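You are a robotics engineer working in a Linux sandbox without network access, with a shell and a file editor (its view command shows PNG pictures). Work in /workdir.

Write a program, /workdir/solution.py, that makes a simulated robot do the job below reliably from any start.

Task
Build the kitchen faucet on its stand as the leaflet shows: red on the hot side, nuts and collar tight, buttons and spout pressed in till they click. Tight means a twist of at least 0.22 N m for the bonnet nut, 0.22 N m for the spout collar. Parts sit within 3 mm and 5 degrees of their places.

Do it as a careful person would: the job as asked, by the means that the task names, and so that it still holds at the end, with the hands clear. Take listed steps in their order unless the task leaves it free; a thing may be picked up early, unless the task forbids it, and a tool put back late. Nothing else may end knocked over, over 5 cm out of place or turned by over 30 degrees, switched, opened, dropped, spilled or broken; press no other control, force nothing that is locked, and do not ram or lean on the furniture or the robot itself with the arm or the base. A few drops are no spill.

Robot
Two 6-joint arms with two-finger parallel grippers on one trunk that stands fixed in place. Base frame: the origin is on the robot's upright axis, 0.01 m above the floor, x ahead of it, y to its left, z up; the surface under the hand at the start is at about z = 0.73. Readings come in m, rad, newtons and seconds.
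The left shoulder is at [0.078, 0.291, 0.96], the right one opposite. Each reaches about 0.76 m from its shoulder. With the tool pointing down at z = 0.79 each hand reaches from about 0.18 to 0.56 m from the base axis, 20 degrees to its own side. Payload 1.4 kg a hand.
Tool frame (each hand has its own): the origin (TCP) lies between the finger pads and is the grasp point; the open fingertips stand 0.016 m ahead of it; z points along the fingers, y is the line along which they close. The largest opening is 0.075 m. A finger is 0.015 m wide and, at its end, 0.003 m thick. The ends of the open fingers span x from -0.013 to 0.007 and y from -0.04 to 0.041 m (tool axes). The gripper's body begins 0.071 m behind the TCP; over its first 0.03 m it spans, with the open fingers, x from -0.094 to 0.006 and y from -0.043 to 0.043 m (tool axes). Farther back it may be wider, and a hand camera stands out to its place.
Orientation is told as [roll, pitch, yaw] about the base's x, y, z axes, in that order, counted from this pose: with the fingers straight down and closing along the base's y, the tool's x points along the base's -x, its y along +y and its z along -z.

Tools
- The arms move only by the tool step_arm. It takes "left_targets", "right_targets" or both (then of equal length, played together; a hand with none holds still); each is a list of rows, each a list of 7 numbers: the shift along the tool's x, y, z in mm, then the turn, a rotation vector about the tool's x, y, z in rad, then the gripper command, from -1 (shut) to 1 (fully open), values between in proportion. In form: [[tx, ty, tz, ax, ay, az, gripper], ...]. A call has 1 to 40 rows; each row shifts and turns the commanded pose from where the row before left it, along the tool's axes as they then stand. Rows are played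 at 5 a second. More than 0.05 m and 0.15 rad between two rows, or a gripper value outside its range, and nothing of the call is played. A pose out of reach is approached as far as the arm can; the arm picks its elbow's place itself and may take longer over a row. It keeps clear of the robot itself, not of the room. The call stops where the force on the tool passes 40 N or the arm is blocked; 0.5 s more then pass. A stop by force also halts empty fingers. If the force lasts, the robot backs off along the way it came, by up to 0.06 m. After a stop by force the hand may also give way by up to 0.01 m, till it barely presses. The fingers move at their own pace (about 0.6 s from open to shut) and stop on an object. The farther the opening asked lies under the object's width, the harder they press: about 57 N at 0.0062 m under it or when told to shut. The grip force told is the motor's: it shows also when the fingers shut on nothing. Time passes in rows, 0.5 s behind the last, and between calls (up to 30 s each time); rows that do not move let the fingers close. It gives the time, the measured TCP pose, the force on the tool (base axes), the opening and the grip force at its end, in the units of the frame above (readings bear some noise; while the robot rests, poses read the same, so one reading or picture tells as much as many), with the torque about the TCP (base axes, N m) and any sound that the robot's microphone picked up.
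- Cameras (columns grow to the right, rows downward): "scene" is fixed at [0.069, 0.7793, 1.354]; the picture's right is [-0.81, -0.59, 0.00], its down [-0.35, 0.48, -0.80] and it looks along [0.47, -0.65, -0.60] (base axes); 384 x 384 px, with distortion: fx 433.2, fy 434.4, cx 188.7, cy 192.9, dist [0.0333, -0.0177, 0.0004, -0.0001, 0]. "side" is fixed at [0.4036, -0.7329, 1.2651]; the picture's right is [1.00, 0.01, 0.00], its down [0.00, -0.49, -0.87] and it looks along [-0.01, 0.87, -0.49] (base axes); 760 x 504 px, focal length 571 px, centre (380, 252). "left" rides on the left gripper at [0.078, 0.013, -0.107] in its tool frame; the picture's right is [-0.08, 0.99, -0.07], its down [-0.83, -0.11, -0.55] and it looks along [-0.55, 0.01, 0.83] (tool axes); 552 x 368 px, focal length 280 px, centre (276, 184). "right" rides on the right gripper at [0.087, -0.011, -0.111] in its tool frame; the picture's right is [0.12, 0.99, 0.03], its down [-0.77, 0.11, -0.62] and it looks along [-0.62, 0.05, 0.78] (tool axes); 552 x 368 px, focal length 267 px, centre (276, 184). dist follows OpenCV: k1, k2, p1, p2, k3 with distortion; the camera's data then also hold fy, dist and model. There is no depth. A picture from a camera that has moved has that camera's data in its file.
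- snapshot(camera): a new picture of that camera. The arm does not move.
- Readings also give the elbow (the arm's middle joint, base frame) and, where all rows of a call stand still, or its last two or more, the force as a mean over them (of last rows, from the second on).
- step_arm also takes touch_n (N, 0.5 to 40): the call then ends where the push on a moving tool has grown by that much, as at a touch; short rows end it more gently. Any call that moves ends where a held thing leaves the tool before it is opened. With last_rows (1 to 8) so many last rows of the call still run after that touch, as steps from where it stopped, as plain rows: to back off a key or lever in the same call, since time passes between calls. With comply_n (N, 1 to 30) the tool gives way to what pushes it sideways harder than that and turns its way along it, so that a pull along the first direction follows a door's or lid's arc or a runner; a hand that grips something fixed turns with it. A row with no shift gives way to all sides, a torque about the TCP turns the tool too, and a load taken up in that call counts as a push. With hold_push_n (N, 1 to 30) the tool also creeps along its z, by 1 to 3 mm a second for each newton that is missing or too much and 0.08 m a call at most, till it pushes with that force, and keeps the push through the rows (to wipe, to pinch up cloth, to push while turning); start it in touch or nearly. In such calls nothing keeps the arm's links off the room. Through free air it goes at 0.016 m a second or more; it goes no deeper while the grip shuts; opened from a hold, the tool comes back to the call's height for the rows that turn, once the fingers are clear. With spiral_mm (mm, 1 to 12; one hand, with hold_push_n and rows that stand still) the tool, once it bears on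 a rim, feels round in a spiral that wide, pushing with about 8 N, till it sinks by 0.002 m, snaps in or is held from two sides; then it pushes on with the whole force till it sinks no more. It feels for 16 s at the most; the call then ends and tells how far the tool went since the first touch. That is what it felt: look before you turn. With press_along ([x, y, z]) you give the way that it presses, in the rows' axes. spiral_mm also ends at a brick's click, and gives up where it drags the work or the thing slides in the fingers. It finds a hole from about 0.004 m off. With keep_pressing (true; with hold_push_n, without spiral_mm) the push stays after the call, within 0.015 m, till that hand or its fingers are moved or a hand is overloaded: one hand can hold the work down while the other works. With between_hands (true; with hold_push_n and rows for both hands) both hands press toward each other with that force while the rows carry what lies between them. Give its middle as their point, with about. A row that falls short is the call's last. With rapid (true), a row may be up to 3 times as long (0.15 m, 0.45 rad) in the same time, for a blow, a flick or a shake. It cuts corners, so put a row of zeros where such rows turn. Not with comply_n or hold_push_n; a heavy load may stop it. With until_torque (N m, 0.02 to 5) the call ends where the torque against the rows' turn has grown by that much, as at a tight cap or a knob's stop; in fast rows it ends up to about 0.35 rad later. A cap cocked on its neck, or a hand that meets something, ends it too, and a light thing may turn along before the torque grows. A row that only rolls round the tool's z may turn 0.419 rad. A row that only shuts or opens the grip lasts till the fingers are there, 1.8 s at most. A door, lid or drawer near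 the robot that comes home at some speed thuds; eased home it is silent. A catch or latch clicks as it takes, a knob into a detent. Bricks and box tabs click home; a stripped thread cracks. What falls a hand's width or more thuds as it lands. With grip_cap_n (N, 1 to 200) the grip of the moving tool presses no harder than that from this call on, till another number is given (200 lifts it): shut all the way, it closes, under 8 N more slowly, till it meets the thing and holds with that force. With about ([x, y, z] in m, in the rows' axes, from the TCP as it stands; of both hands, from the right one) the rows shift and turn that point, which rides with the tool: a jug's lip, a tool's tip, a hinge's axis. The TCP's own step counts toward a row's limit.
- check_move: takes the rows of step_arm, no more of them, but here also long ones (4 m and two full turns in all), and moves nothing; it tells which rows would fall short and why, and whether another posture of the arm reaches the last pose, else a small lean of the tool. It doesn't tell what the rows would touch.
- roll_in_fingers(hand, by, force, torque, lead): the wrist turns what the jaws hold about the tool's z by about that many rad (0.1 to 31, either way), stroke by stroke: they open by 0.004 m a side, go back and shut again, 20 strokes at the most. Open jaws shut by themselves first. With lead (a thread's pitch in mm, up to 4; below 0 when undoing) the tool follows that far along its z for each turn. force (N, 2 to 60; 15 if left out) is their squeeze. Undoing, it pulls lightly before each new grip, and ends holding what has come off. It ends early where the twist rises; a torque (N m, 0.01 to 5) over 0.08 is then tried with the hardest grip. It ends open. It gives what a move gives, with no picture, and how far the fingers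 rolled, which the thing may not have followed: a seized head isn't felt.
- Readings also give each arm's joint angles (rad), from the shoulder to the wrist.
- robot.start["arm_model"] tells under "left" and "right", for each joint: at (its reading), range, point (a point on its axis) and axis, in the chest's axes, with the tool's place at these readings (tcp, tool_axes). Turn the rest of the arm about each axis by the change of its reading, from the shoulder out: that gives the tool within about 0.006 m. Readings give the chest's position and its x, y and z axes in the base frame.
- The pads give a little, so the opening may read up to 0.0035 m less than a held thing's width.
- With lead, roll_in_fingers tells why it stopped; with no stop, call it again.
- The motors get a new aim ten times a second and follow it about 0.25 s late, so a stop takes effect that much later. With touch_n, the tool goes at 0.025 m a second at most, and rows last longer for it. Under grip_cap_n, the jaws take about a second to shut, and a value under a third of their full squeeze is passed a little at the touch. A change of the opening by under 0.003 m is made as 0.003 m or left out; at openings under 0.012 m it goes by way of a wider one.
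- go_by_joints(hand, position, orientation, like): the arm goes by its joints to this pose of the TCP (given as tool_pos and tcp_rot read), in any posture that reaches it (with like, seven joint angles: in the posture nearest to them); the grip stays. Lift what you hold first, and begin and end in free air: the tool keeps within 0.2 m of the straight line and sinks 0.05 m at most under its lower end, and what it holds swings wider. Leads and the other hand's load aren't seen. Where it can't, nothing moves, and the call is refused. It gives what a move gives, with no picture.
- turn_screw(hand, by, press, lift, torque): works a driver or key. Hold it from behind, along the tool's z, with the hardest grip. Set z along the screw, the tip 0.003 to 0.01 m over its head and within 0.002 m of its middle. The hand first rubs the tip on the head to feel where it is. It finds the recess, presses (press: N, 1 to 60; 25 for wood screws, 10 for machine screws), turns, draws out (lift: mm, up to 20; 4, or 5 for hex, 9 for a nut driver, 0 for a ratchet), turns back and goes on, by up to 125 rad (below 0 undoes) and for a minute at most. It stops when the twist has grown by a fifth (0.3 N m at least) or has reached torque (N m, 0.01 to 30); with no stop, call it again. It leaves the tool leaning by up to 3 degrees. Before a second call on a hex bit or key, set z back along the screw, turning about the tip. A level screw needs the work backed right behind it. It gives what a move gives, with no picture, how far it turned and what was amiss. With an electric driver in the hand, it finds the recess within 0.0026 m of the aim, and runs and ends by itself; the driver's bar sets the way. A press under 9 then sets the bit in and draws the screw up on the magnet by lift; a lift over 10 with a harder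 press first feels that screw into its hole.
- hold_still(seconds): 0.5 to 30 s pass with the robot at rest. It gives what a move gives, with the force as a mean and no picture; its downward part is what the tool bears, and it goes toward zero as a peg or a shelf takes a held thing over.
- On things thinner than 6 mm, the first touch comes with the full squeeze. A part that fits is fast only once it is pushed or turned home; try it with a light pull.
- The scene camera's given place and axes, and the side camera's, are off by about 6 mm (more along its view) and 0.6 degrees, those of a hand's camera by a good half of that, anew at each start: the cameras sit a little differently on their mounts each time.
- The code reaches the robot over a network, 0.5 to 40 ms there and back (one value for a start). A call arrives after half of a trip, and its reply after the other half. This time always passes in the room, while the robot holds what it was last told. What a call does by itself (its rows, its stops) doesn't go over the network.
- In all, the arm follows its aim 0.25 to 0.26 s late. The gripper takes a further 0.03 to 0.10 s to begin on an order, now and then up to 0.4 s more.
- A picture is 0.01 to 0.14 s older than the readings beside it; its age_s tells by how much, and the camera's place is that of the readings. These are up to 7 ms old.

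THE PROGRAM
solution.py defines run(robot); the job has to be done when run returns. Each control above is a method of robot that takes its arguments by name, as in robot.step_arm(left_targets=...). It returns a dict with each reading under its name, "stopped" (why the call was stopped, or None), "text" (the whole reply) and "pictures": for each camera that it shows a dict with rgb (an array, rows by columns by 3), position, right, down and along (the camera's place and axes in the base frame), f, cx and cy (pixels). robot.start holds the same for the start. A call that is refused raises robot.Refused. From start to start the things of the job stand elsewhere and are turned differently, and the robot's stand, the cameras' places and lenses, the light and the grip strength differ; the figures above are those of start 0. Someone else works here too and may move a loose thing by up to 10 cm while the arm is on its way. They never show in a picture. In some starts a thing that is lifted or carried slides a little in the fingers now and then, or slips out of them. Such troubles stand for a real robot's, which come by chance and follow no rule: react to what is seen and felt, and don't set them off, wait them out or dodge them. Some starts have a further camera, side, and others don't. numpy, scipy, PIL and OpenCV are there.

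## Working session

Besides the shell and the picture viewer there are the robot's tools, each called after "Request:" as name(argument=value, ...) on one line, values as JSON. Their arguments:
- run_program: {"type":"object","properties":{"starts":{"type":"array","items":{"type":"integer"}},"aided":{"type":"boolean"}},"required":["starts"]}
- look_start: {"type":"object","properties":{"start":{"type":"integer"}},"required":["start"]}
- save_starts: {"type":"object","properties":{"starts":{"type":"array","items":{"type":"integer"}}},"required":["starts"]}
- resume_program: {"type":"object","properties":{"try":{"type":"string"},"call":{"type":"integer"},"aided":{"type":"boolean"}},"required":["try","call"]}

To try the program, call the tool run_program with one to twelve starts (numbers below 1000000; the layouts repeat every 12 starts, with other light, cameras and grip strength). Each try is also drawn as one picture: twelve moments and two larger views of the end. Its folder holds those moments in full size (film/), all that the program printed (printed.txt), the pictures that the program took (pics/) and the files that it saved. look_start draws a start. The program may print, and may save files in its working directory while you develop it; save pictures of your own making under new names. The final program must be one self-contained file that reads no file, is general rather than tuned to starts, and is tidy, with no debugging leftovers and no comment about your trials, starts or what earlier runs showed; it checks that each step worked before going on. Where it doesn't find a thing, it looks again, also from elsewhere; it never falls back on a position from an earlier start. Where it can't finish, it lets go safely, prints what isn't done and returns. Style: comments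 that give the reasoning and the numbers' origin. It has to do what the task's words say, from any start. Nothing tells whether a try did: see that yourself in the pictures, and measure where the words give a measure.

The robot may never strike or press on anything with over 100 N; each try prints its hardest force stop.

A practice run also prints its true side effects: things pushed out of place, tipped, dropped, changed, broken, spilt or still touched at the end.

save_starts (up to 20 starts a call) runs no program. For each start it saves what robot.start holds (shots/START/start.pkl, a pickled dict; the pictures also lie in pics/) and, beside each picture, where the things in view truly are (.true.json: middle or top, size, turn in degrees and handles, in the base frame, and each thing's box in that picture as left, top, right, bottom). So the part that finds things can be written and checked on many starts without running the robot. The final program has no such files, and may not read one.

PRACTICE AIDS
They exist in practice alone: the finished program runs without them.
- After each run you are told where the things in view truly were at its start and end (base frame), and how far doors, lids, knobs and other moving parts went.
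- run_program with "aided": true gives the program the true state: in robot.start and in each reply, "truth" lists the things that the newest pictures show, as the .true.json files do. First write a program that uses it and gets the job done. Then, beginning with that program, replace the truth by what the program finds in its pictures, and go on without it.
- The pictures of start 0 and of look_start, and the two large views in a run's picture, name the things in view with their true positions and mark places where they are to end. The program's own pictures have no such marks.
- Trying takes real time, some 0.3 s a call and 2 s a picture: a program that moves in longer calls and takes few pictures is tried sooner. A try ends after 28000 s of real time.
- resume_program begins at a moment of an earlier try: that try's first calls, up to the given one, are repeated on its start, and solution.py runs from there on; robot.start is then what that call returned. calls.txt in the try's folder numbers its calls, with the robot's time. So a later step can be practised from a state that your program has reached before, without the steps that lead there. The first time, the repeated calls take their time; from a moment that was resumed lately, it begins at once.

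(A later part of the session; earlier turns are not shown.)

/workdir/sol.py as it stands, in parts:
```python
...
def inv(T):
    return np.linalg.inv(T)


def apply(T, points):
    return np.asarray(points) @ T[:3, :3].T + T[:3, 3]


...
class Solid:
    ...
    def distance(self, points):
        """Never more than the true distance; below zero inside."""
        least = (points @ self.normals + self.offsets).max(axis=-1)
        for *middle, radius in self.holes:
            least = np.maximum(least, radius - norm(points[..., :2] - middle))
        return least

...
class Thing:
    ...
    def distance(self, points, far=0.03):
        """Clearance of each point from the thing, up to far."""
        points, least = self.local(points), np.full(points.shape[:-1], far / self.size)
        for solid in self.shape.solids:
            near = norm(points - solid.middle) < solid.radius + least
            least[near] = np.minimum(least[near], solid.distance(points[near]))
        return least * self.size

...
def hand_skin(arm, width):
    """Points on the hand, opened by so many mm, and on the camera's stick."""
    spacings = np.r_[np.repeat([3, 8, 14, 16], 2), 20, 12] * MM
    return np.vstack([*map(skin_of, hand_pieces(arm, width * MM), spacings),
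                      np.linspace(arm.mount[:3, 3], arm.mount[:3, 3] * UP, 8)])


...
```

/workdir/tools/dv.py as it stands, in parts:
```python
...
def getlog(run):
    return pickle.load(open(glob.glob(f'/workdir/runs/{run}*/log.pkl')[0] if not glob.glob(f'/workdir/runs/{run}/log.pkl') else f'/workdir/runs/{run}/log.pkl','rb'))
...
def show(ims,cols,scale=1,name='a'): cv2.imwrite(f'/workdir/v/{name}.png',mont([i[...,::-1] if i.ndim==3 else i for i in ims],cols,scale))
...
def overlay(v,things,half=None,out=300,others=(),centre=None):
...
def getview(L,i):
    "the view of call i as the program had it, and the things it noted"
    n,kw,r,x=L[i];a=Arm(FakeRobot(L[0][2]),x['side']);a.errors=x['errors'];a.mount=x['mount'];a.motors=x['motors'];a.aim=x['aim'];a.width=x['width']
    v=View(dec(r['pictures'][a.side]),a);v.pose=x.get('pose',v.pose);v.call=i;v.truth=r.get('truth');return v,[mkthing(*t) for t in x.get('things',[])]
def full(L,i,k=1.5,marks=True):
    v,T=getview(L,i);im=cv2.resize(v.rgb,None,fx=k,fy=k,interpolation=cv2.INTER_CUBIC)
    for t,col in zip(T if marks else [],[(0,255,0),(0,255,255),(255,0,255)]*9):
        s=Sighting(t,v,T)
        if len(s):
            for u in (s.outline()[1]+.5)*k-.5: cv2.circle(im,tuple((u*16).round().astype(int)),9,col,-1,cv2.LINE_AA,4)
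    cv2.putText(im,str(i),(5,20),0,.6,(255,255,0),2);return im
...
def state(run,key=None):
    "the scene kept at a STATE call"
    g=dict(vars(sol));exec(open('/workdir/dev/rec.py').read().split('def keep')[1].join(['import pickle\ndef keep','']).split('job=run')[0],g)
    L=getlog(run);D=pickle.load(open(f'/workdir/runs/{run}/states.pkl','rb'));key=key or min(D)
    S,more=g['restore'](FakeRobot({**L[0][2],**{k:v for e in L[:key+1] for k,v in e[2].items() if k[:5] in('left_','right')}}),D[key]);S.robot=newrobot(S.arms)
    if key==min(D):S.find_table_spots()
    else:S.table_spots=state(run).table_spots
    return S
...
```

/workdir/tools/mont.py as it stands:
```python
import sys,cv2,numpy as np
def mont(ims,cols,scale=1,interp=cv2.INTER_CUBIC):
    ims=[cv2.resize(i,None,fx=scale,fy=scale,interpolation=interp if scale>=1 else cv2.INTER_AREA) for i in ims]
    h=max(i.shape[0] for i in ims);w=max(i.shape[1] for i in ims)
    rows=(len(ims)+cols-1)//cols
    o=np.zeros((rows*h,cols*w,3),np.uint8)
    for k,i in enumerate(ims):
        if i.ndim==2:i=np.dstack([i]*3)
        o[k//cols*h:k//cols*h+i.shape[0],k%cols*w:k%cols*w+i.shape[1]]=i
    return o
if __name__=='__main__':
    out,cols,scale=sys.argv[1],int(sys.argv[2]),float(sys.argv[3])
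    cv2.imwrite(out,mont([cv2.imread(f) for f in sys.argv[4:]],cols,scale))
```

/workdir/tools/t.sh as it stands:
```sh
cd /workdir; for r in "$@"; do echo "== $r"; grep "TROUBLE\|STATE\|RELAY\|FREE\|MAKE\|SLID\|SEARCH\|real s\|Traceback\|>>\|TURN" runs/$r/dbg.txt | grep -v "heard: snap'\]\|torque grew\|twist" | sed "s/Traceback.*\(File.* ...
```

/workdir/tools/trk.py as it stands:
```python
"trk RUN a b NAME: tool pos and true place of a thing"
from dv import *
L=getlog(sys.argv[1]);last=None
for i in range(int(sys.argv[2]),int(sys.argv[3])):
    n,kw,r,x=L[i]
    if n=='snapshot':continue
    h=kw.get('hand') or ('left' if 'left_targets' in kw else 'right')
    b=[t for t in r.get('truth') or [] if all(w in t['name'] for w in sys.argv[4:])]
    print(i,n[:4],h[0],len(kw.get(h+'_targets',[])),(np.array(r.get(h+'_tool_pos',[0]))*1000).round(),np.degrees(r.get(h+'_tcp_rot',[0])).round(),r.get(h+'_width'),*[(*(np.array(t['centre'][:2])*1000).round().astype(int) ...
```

```bash
cd /workdir; W=130 tools/t.sh $(ls runs | tail -5)
```

```text
== 041_start73
65 #0 65 RELAY [494.9 118.5] left 20 5.3 8.9
122 #1 122 RELAY [508. 408.] left 45 1.8 2.3
125 TROUBLE the red cartridge is turned another way
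131 TROUBLE the red cartridge is turned another way
134 RELAY [508. 408.] left 40 2.9 2.3
137 TROUBLE the red cartridge is turned another way
143 TROUBLE the red cartridge is turned another way
150 real s 427
== 041_start76
65 #0 65 RELAY [494. 131.] left 35 3.3 9.0
119 #1 214 SLID 0.45 0.51 [0.8 -0.4 1.8 -22. -47.1 -11.9]
250 #2 298 #3 408 #4 527 #5 710 #6 743 #7 785 #8 821 #9 826 TROUBLE the lever is not where it was
829 SEARCH [('lever', None)] [484.6 -156.1]
883 #10 942 #11 977 #12 1104 real s 2373
== 041_start77
65 SEARCH [('bell', None)] [260. 280.]
74 #0 74 RELAY [442.4 254.2] left 20 3.0 8.5
127 #1 161 #2 206 #3 206 RELAY [396. 504.] left 35 2.0 0.9
324 #4 348 SLID 0.65 0.75 [0.2 -0.1 0.5 -12.3 -30.9 -17.5]
436 #5 542 #6 542 FREE 1.4 left 12 [34.6 5. 0. ] 2.12
547 TROUBLE the bell is not where it was
550 SEARCH [('bell', None)] [206.9 403.1]
559 FREE 1.5 left 12 [34.6 5. 0. ] 2.17
571 SLIDE [34.6 5. 0. ] [37.7 6.2 0. ]
604 #7 643 #8 643 RELAY [380. 584.] left 50 2.4 0.3
750 #9 810 #10 851 #11 886 #12 985 real s 2382
== 041_start81
65 #0 105 #1 143 #2 195 #3 195 RELAY [396. -72.] left 35 2.1 1.3
317 #4 419 #5 512 #6 550 #7 550 MAKE WAY 1.5 right 60 -70.0
564 RELAY [396. -72.] right 50 0.7 0.6
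624 #8 661 #9 701 #10 701 RELAY [316. -40.] left 35 0.2 3.2
763 #11 818 #12 836 TROUBLE the fingers shut to 25 mm on the spout
839 SEARCH [('spout', None)] [622.2 -205.4]
882 TROUBLE the fingers shut to 25 mm on the spout
885 SEARCH [('spout', None)] [623.5 -202. ]
992 real s 2432
== 041_start92
65 #0 99 #1 182 #2 227 #3 259 SLID 0.58 0.66 [0.1 0.4 0.1 29.6 -25.7 -63.7]
319 #4 420 #5 502 #6 536 #7 536 RELAY [460. 264.] left 55 10.4 0.3
539 TROUBLE the left arm does not reach that far
542 MAKE WAY 8.0 left 65 -70.0
556 FREE 5.6 left 73 [-56.1 57.1 0. ] 1.01
567 SLIDE [-56.1 57.1 0. ] [-57.7 57.4 0. ]
568 RELAY [460. 264.] left 50 1.8 0.3
618 #8 648 #9 683 #10 683 FREE 2.2 left 24 [-24.5 25. 0. ] 2.03
693 SLIDE [-24.5 25. 0. ] [-23.4 22.1 0. ]
719 >> ['stopped in row 5 (left hand): the force on the tool passed its limit at 41 N (the readings are from after the stop); the 
719 TROUBLE stopped in row 5 (left hand): the force on the tool passed its limit at 41 N (the readings are from after the stop); t
721 >> ["left hand out of reach, approached as far as the arm can: row 1 (row 1: the arm can't take that pose from this posture; s
722 >> ["left hand out of reach, approached as far as the arm can: row 1 (row 1: the arm would meet the robot's body; short by 0.0
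755 #11 789 #12 802 TROUBLE the fingers shut to 26 mm on the spout
805 SEARCH [('spout', None)] [686.8 261.6]
836 SLID 0.46 0.54 [0. -1. -0.3 -55.1 1.1 57.6]
902 real s 2296
```

```bash
cd /workdir && g(){ awk -v a=$2 -v b=$3 '$1>=a && $1<=b' runs/$1/dbg.txt | cut -c1-${W:-120} | grep -v " feel\|travel"; }; declare -f g > tools/g.sh; grep "found.*cartr" runs/041_start73/dbg.txt; g 041_start73 122 150 | grep "loose\|PART"; echo; g 041_start81 818 900 | grep "loose\|PART\|miss\|width\|lift"; echo; g 041_start92 694 730; g 041_start92 789 835 | grep "loose\|PART\|miss\|width\|lift"; cat > /tmp/a.py <<'E'
from dv import *
ims=[]
for run,calls,h in(('041_start73',(125,131,137,143),80),('041_start81',(835,881),184),('041_start92',(801,),184),('041_start77',(547,),110)):
    L=getlog(run)
    for i in calls:
        v,T=getview(L,i);im=overlay(v,T,half=h,out=400);cv2.putText(im,str(i),(5,20),0,.6,(255,255,0),2);ims.append(im)
show(ims,4)
E
./py /tmp/a.py
```

```text
65 found blue cartridge 1.54 [387.3 283.5 740.8]
65 found red cartridge 1.40 [433.3 200.4 741.3]
122 PART red cartridge 9.0 ('left', 25)
125 loose red cartridge 0.43 [-2.7 -0.4 2.4 -3.7 -2.9 1596.3]
128 PART red cartridge 6.0 ('left', 20)
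131 loose red cartridge 0.43 [1.4 0.8 2.5 -8. 4.7 1640.3]
134 PART red cartridge 8.4 ('left', 20)
137 loose red cartridge 0.45 [-2.4 0.7 -0.9 -1. 1.5 1524. ]
140 PART red cartridge 6.8 ('left', 20)
143 loose red cartridge 0.41 [4.8 -0.5 -1.4 1.4 -6.9 1503.8]

818 PART spout 4.5 ('right', 60)
823 loose spout 0.58 [2.8 1.5 -1.8 -14.6 -33.1 -4.1]
827 loose spout 0.59 [1.5 -0.7 1. -0.9 3.3 1.5]
827 pick miss [2.6 -1.2 0.5 -4.9 9.2 -6.5]
829 loose spout 0.57 [1. 0.5 -3.7 7.5 9.2 7.6]
829 pick miss [2.9 -0.3 -3.7 2. 20.1 -6.7]
835 loose spout 0.55 [0.2 -0.5 0.9 -3.9 -7.8 -4.8]
835 pick miss [1.2 -0. 1.5 -11. 13.6 -22.8]
836 width 0.0251 0.01817552420245687
856 PART spout 5.6 ('right', 55)
859 loose spout 0.59 [7.7 -0.9 -2.8 -6.5 -14.6 -5.7]
863 loose spout 0.48 [1. 2.5 -4. -23.2 43.1 7.1]
863 pick miss [4.4 4. -4.2 -26.3 54.4 7.5]
869 loose spout 0.58 [1.5 0.7 0.4 11.4 -5.4 7.3]
869 pick miss [1.6 0.6 0.6 -9.9 54.8 1.2]
875 loose spout 0.54 [-0.1 0. 1.1 6.7 -7. 2.1]
875 pick miss [0.5 -0.3 0.8 -7.7 51.8 3.5]
881 loose spout 0.54 [1. 0.7 -0.1 1. 1.7 2.8]
881 pick miss [1.6 0.6 0.8 -7.2 53. 9.4]
882 width 0.0251 0.01817552420245687

694 loose red button 0.69 [-0.2 -4.8 0. 0.2 -0.6 1.1]
694 PART red button 3.8 ('left', -5)
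697 loose red button 0.80 [0.6 -0. -0.7 -1.4 0.4 -0. ]
706 loose red button 0.73 [1.2 -0.1 -0.3 0.3 -0.5 -0. ]
706 pick miss [3.4 8.8 -8.9 68.2 -8.6 2.1]
712 loose red button 0.73 [0.6 0. 0.1 0.1 0.1 -0.1]
712 pick miss [3.2 8.4 -9.5 94.6 -22.9 14.3]
718 loose red button 0.74 [1.4 -0.5 -0. -0.8 -0.2 -0.1]
718 pick miss [3.2 8.5 -9.1 79.9 -16.8 13.2]
719 >> step_arm ['stopped in row 5 (left hand): the force on the tool passed its limit at 41 N (the readings are from af
719 TROUBLE stopped in row 5 (left hand): the force on the tool passed its limit at 41 N (the readings are from after th
721 >> step_arm ["left hand out of reach, approached as far as the arm can: row 1 (row 1: the arm can't take that pose f
722 >> step_arm ["left hand out of reach, approached as far as the arm can: row 1 (row 1: the arm would meet the robot's
722 PART red button 6.7 ('left', -5)
725 loose red button 0.76 [-9.7 -10.2 0.1 1.5 0.4 -1.7]
789 PART spout 7.1 ('left', 60)
792 loose spout 0.58 [2.2 1.3 -2.3 -13.9 -21.7 -63.7]
798 loose spout 0.56 [3.2 -1.1 -2.1 -2.9 -13.3 -2.4]
798 pick miss [2.5 -0.6 -3.1 -1.1 2.5 5.6]
801 loose spout 0.51 [0.4 1.4 0. -1.7 2.2 38.6]
801 pick miss [-0.6 1.8 -1. 5.7 26.1 52.2]
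802 width 0.0258 0.018563341358036164
816 PART spout 7.1 ('left', 65)
819 loose spout 0.57 [3.6 -0. -0.8 12.2 20.5 11.1]
827 loose spout 0.55 [-1.1 -0.7 1.6 -10.7 -11.7 -18.5]
827 pick miss [-0.9 -0.7 1.5 -6.6 18.9 -25.1]
828 width 0.0186 0.018563341358036164
829 lift [0. 0. 50.] [-3. 1.3 39.6]
```

View /workdir/v/a.png

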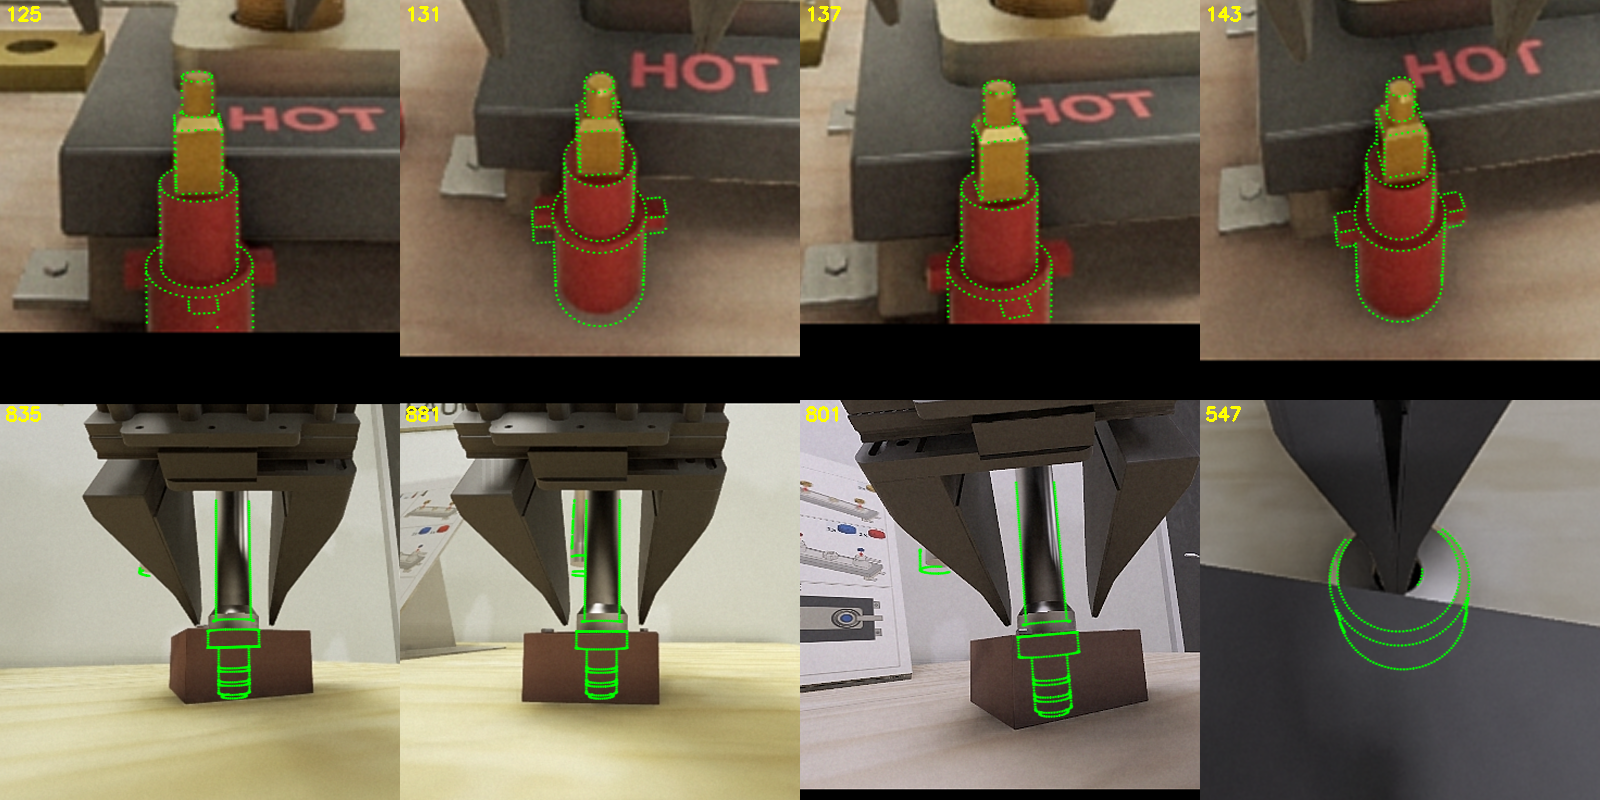

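```bash
cd /workdir && ./py tools/trk.py 041_start92 695 730 hot button | cut -c1-110 | awk 'NR<9||NR>17'; cat src/40_view.py | sed -n 5,75p; cat > /tmp/a.py <<'E'
from dv import *
L=getlog('041_start92');S=state('041_start92',683)
for i in(697,706,718):
    v,T=getview(L,i);a=v.arm;P=apply(v.tool,hand_skin(a,round(a.width*1000)))
    for nm,d in(('stand',S.stand.distance(P)),*[('robot',s.distance(P)) for s in S.robot[:2]]):
        k=d.argmin();print(i,nm,round(d[k]*1000,1),apply(inv(v.tool),P[k])*1000,P[k]*1000)
show([full(L,i,1.4) for i in (697,706)],2)
E
./py /tmp/a.py
```

```text
695 go_b l 0 [164. 496. 804.] [ 21.   7. 161.] 0.0 (166, 482, 744, 114.0, 0)
696 step l 13 [157. 492. 811.] [ -2.   4. 136.] 0.033 (166, 482, 744, 114.0, 0)
698 step l 7 [157. 491. 791.] [ -1.   4. 135.] 0.033 (166, 482, 744, 114.0, 0)
699 step l 6 [158. 494. 791.] [ -2.   4. 135.] 0.033 (166, 482, 744, 114.0, 0)
700 step l 7 [156. 485. 774.] [ -1.   4. 135.] 0.0328 (166, 482, 744, 114.0, 0)
701 step l 6 [156. 486. 774.] [ -0.   5. 136.] 0.0326 (167, 482, 744, 114.0, 0)
702 step l 6 [156. 486. 774.] [ -0.   5. 136.] 0.0326 (167, 482, 744, 114.0, 0)
703 step l 6 [156. 486. 774.] [  0.   5. 136.] 0.0326 (167, 482, 744, 114.0, 0)
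715 step l 6 [158. 486. 774.] [  3.   7. 135.] 0.0325 (169, 482, 744, 113.0, 0)
716 step l 6 [158. 487. 774.] [  4.   7. 135.] 0.0325 (169, 482, 744, 113.0, 0)
717 step l 6 [158. 486. 774.] [  2.   6. 135.] 0.0325 (169, 482, 744, 113.0, 0)
719 step l 6 [159. 486. 775.] [  3.   6. 135.] 0.033 (170, 482, 744, 113.0, 0)
720 step l 1 [158. 485. 775.] [  3.   6. 135.] 0.033 (170, 482, 744, 113.0, 0)
721 step l 1 [158. 485. 776.] [  3.   6. 135.] 0.0469 (173, 485, 742, 117.0, 32)
722 step l 9 [158. 479. 772.] [  2.   6. 135.] 0.0469 (170, 480, 744, 111.0, 0)
723 go_b l 0 [156. 472. 772.] [  3.   6. 135.] 0.0469 (166, 475, 744, 105.0, 0)
724 step l 8 [162. 494. 812.] [ -2.   3. 135.] 0.033 (160, 471, 744, 103.0, 0)
726 step l 7 [151. 479. 791.] [ -1.   4. 135.] 0.033 (160, 471, 744, 103.0, 0)
727 step l 6 [152. 486. 792.] [ -3.   3. 135.] 0.033 (160, 471, 744, 103.0, 0)
728 step l 7 [151. 480. 768.] [ -1.   4. 135.] 0.033 (160, 471, 744, 103.0, 0)
729 step l 6 [150. 482. 764.] [ -1.   3. 135.] 0.033 (160, 471, 744, 103.0, 0)
class View:
    """A hand camera's picture with the camera's pose (columns: right, down, along)."""

    def __init__(self, picture, arm):
        self.rgb = np.ascontiguousarray(picture["rgb"])
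        self.f = picture["f"]
        self.centre = np.array([picture["cx"], picture["cy"]]) - 0.5  # in pixel indices
        if arm.mount is None:
            axes = np.column_stack([picture["right"], picture["down"], picture["along"]])
            arm.mount = inv(arm.told) @ pose(picture["position"], rotvec(axes))
        self.arm, self.readings, self.width = arm, arm.q - arm.offset, arm.width
        self.errors = np.zeros(6)  # of these very readings, as far as they are known
        self.place_camera()

    def place_camera(self):
        self.q = self.readings + self.arm.offset + self.errors
        self.pose = forward(self.arm.base, self.q) @ self.arm.mount

    @property
    def eye(self):
        return self.pose[:3, 3]

    @property
    def tool(self):
        return self.pose @ inv(self.arm.mount)

    def project(self, points):
        local = (points - self.eye) @ self.pose[:3, :3]
        return local[..., :2] / np.maximum(local[..., 2:], 0.01) * self.f + self.centre

    def rays(self, pixels):
        """Sight lines in the camera's own axes."""
        return unit(np.c_[(pixels - self.centre) / self.f, np.ones(len(pixels))])

    def uncovered(self, solids):
        """1 where none of the solids, given by their corners, is in the picture."""
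        bare = np.ones(self.rgb.shape[:2], np.uint8)
        for corners in solids:
            if ((corners - self.eye) @ self.pose[:3, 2]).min() > 0.01:
                outline = self.project(corners).round().astype(np.int32)
                cv2.fillConvexPoly(bare, cv2.convexHull(outline), 0)
        return bare

    @cached_property
    def free(self):
        """1 where the picture is not covered by the hand itself."""
        free = self.uncovered([apply(self.tool, corners) for corners in hand_solids(self.width)])
        return cv2.erode(free, np.ones((5, 5), np.uint8), borderValue=0)

    def shows(self, points):
        column, row = self.project(points).round().astype(int).T
        rows, columns = self.free.shape
        return self.free[row.clip(0, rows - 1), column.clip(0, columns - 1)] > 0

    @cached_property
    def marks(self):
        """SIFT features: their sight lines, their looks and roughly where they meet the table."""
        keys, looks = cv2.SIFT_create(1200, contrastThreshold=0.008).detectAndCompute(
            cv2.cvtColor(self.rgb, cv2.COLOR_RGB2GRAY), self.free)
        if len(keys) < 20:
            return None
        rays = self.rays(np.array([k.pt for k in keys]) - 0.25)  # SIFT reports 1/4 px too much
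        down = rays @ self.pose[:3, :3].T
        spots = self.eye + down * ((TABLE - self.eye[2]) / np.minimum(down[:, 2:], -0.15))
        return rays, np.sqrt(looks / looks.sum(axis=1, keepdims=True)), spots[:, :2]

    @cached_property
    def tones(self):
        """Log colours, whose differences are alike in light and shade."""
        return cv2.GaussianBlur(np.log(self.rgb.astype(np.float32) + 60), (0, 0), 0.6)

697 stand 21.0 [  1.4 -21.8  -1.5] [172.6 503.1 814.3]
697 robot 10.3 [  6.6  41.  -52. ] [130.2 457.3 865.4]
697 robot 97.6 [  6.6  43.  -70. ] [127.7 457.  883.3]
706 stand 13.9 [-21.1 -33.1 -35.3] [162.8 523.4 807.2]
706 robot 6.4 [  6.6  41.  -52. ] [130.4 453.4 831.4]
706 robot 95.3 [  6.6  43.  -70. ] [128.  454.2 849.3]
718 stand 12.7 [-28.5 -32.6 -35.3] [160.1 528.3 806.1]
718 robot 7.6 [  6.6  40.5 -52. ] [133.  454.6 832.2]
718 robot 97.3 [  6.6  43.  -70. ] [130.4 455.3 850.2]
```

View /workdir/v/a.png

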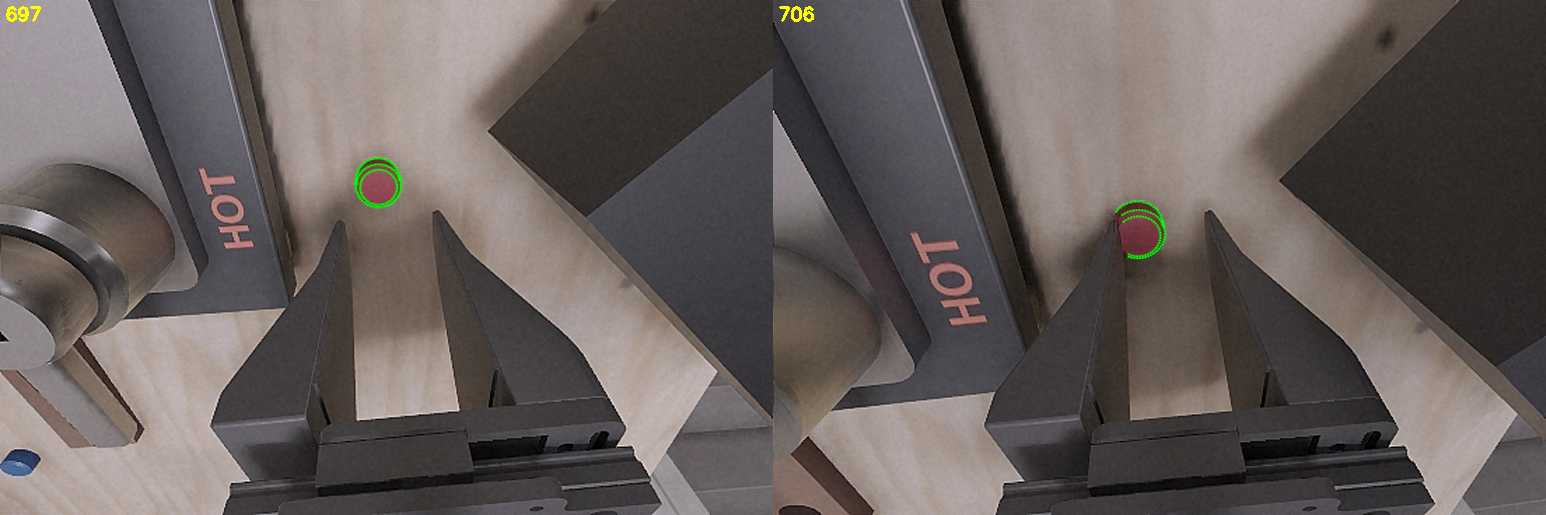

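```bash
cd /workdir && wc -l src/*.py && cat src/50_fit.py
```

```text
    25 src/00_head.py
   125 src/10_kin.py
   226 src/20_arm.py
   149 src/30_shapes.py
    66 src/35_parts.py
    95 src/40_view.py
   215 src/50_fit.py
   116 src/55_calib.py
   366 src/60_find.py
   225 src/70_plan.py
   187 src/75_move.py
   229 src/80_hand.py
   400 src/85_fitting.py
   216 src/90_job.py
  2640 total
# ---------------------------------------------------------------------------------------------
# Fitting a shape's edges to pictures
# ---------------------------------------------------------------------------------------------

class Thing:
    """A shape at a pose and size."""

    def __init__(self, kind, at, size, colour=None):
        self.kind, self.pose, self.size, self.colour = kind, at, size, colour
        self.shape, self.name = SHAPES[kind], (kind, colour)

    def __str__(self):
        return f"{self.colour} {self.kind}" if self.colour else self.kind

    @property
    def place(self):
        return self.pose[:3, 3]

    @property
    def middle(self):
        return self.point(*WEIGHTS[self.kind][1])

    @property
    def marks(self):
        """A few points on its edges."""
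        return apply(self.pose, self.shape.edges[::12, :3] * self.size)

    def at(self, T):
        twin = copy(self)
        twin.pose = T
        return twin

    def carrying(self, other):
        """A thing made of this one and another, as they stand."""
        both, T = self.at(self.pose), inv(self.pose) @ other.pose
        both.shape = self.shape.joined(other.shape, pose(T[:3, 3] / self.size, rotvec(T[:3, :3])))
        return both

    def local(self, points):
        return (points - self.place) @ self.pose[:3, :3] / self.size

    def point(self, x, y, z):
        return apply(self.pose, np.array([x, y, z]) * MM * self.size)

    def distance(self, points, far=0.03):
        """Clearance of each point from the thing, up to far."""
        points, least = self.local(points), np.full(points.shape[:-1], far / self.size)
        for solid in self.shape.solids:
            near = norm(points - solid.middle) < solid.radius + least
            least[near] = np.minimum(least[near], solid.distance(points[near]))
        return least * self.size

    def hides(self, points, eye, swell):
        points, eye = self.local(points), self.local(eye)
        hidden, lines = np.zeros(len(points), bool), unit(points - eye)
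        for solid in self.shape.solids:
            to = solid.middle - eye
            near = ~hidden & (to @ to - (lines @ to) ** 2 < (solid.radius + 2 * abs(swell)) ** 2)
            if near.any():
                hidden[near] = solid.hides(points[near], eye, swell)
        return hidden


class Sighting:
    """Those edges of a thing that a view can see, past the hand and the other things."""

    def __init__(self, thing, view, others=()):
        self.thing, self.view = thing, view
        edges, eye = thing.shape.edges, thing.local(view.eye)
        self.index = np.arange(len(edges))[::max(1, int(norm(eye) / 0.17))]
        edges = edges[self.index]
        along, radius = edges[:, 3:6], edges[:, 6:]
        toward = eye - edges[:, :3]
        toward -= along * (toward * along).sum(axis=1, keepdims=True)
        share = np.minimum(np.abs(radius) / (norm(toward)[:, None] + 1e-9), 1)
        toward = unit(toward)
        points = edges[:, :3] + np.abs(radius) * share * toward \
            + radius * np.sqrt(1 - share ** 2) * np.cross(along, toward)
        world = apply(thing.pose, points * thing.size)
        seen = (share[:, 0] < 0.6) & view.shows(world)
        for other in (thing, *[o for o in others if o is not thing]):
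            if seen.any():
                swell = (-0.3 if other is thing else 0.8) * MM
                seen[seen] = ~other.hides(world[seen], view.eye, swell)
        self.points, self.along, self.most = points[seen], along[seen], len(seen)
        self.index = self.index[seen]

    def __len__(self):
        return len(self.points)

    def outline(self):
        """The samples in the room and in the picture, with the edges' normals there."""
        world = apply(self.thing.pose, self.points * self.thing.size)
        pixels = self.view.project(world)
        ahead = self.view.project(world + self.along @ self.thing.pose[:3, :3].T * 1e-4)
        return world, pixels, unit(ahead - pixels) @ [[0, 1], [-1, 0]]

    def profiles(self, pixels, normals, steps):
        """Across each edge: the slope that way, and how well the picture's edge lines up."""
        slope = self.view.slopes(pixels[:, None] + normals[:, None] * steps[:, None])
        nx, ny = normals.T[..., None, None]
        across = norm(slope[..., :3] * nx + slope[..., 3:] * ny)
        return across, (across / (norm(slope) + 1e-9)) ** 6

    def peaks(self, pixels, normals, reach):
        """For each sample, the offset (px) of the likeliest edge across it, and its merit."""
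        steps = np.arange(-int(3 * reach) - 2, int(3 * reach) + 3) * PROFILE_STEP
        across, lined_up = self.profiles(pixels, normals, steps)
        before, here, after = across[:, :-2], across[:, 1:-1], across[:, 2:]
        offset = steps[1:-1] + PROFILE_STEP / 2 * (before - after) \
            / np.minimum(before - 2 * here + after, -1e-9)
        merit = np.where((here >= before) & (here > after), here / (here + EDGE_CONTRAST)
                         * lined_up[:, 1:-1] / (1 + (offset / reach) ** 2), 0)
        best = np.arange(len(pixels)), merit.argmax(axis=1)
        return np.where(merit[best] > 0, offset[best], 0), merit[best]

    def merit(self, reach=1.0):
        """Near 0 on bare wood, 0.5 and more where the edges are there."""
        return self.peaks(*self.outline()[1:], reach)[1] if len(self) else np.zeros(0)

    def pulls(self, world, pixels, normals):
        """How far (px) each edge moves with the thing's shift, turn and growth."""
        view, lever = self.view, world - self.thing.place
        depth = (world - view.eye) @ view.pose[:3, 2]
        pull = np.c_[normals * view.f, -(normals * (pixels - view.centre)).sum(axis=1)]
        pull = pull @ view.pose[:3, :3].T / depth[:, None]
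        return np.c_[pull, np.cross(lever, pull), (lever * pull).sum(axis=1)]

    def equations(self, reach):
        """Normal equations for the thing's shift, turn and growth."""
        if not len(self):
            return np.zeros((7, 7)), np.zeros(7)
        outline = self.outline()
        offset, merit = self.peaks(*outline[1:], reach)
        J, weight = self.pulls(*outline), (merit / (0.7 * reach)) ** 2
        return J.T @ (J * weight[:, None]), J.T @ (offset * weight)


EDGE_CONTRAST = 0.02  # slope of log brightness per pixel at which an edge counts half
PROFILE_STEP = 0.6    # px


def spread(sideways, height, lean, yaw):
    """The covariance of a pose that may well be off by so many mm and degrees."""
    return np.diag(np.r_[np.array([sideways, sideways, height]) * MM,
                         np.radians([lean, lean, yaw])] ** 2)


def search(sightings, covariance):
    """The step, from a grid over all likely ones, that lays most edges on slopes."""
    sightings = [(s, s.outline()) for s in sightings if len(s) > 5]
    if not sightings:
        return np.zeros(6)
    root = np.linalg.cholesky(covariance)
    J = np.vstack([s.pulls(*outline)[:, :6] for s, outline in sightings]) @ root
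    sizes, ways = np.linalg.svd(J / np.sqrt(len(J)), full_matrices=False)[1:]
    mesh = 0.6  # px by which the edges move from one trial to the next
    while np.prod(2 * np.floor(2.6 * sizes / mesh) + 1) > 4000:
        mesh *= 1.1
    trials = np.array(list(product(*[np.arange(-n, n + 1) * mesh / max(size, 1e-9) for size in sizes
                                     for n in [int(2.6 * size / mesh)]]))) @ ways
    trials = trials[norm(trials) < 3]
    some = np.arange(0, len(J), 1 + len(J) // 700)
    at = (trials @ J[some].T / PROFILE_STEP).round().astype(int)
    far = np.abs(at).max() + 2
    across, lined_up = np.concatenate(
        [s.profiles(*outline[1:], np.arange(-far, far + 1) * PROFILE_STEP)
         for s, outline in sightings], axis=1)
    merit = ndimage.gaussian_filter1d(across / (across + 2 * EDGE_CONTRAST) * lined_up, mesh)
    score = merit[some, at + far].mean(axis=1) * (1 - 0.012 * norm(trials) ** 2)
    return root @ trials[score.argmax()]


def merit_of(sightings, reach=1.0):
    return np.concatenate([s.merit(reach) for s in sightings] + [np.zeros(5)]).mean()


def likeliest(ways, views, others):
    """Of many poses of a thing, the one whose edges lie nearest to those in the views."""
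    return max(ways, key=lambda way: merit_of([Sighting(way, view, others) for view in views], 2))


def fit(thing, views, covariance, others=()):
    """Moves a thing onto its edges in the views; returns the merit of the fit."""
    expected, prior = thing.pose, inv(covariance)
    thing.pose = moved(expected, search([Sighting(thing, v, others) for v in views], covariance))
    sightings = [Sighting(thing, view, others) for view in views]
    for reach in (2, 1.5, 1, 1, 0.8):
        H, g = prior.copy(), prior @ gap(thing.pose, expected)
        for sighting in sightings:
            dH, dg = sighting.equations(reach)
            H, g = H + dH[:6, :6], g + dg[:6]
        thing.pose = moved(thing.pose, np.linalg.solve(H, g))
    return merit_of(sightings)


def fit_loose(thing, views, covariance, others):
    """Like fit. A cartridge's square stem looks the same after a quarter turn, so both ways
    are tried, and the lugs decide."""
    merit = fit(thing, views, covariance, others)
    if thing.kind == "cartridge":
        turned = thing.at(thing.pose @ spin(2, np.pi / 2))
        merit_turned = fit(turned, views, spread(0.7, 0.7, 0.2, 3), others)
        if merit_turned > merit + 0.01:
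            merit, thing.pose = merit_turned, turned.pose
    return merit


def carried(lever):
    """Takes a shift and turn at one point to those at a point that far from it."""
    K = np.eye(6)
    K[:3, 3:] = -np.cross(np.eye(3), lever)
    return K
```

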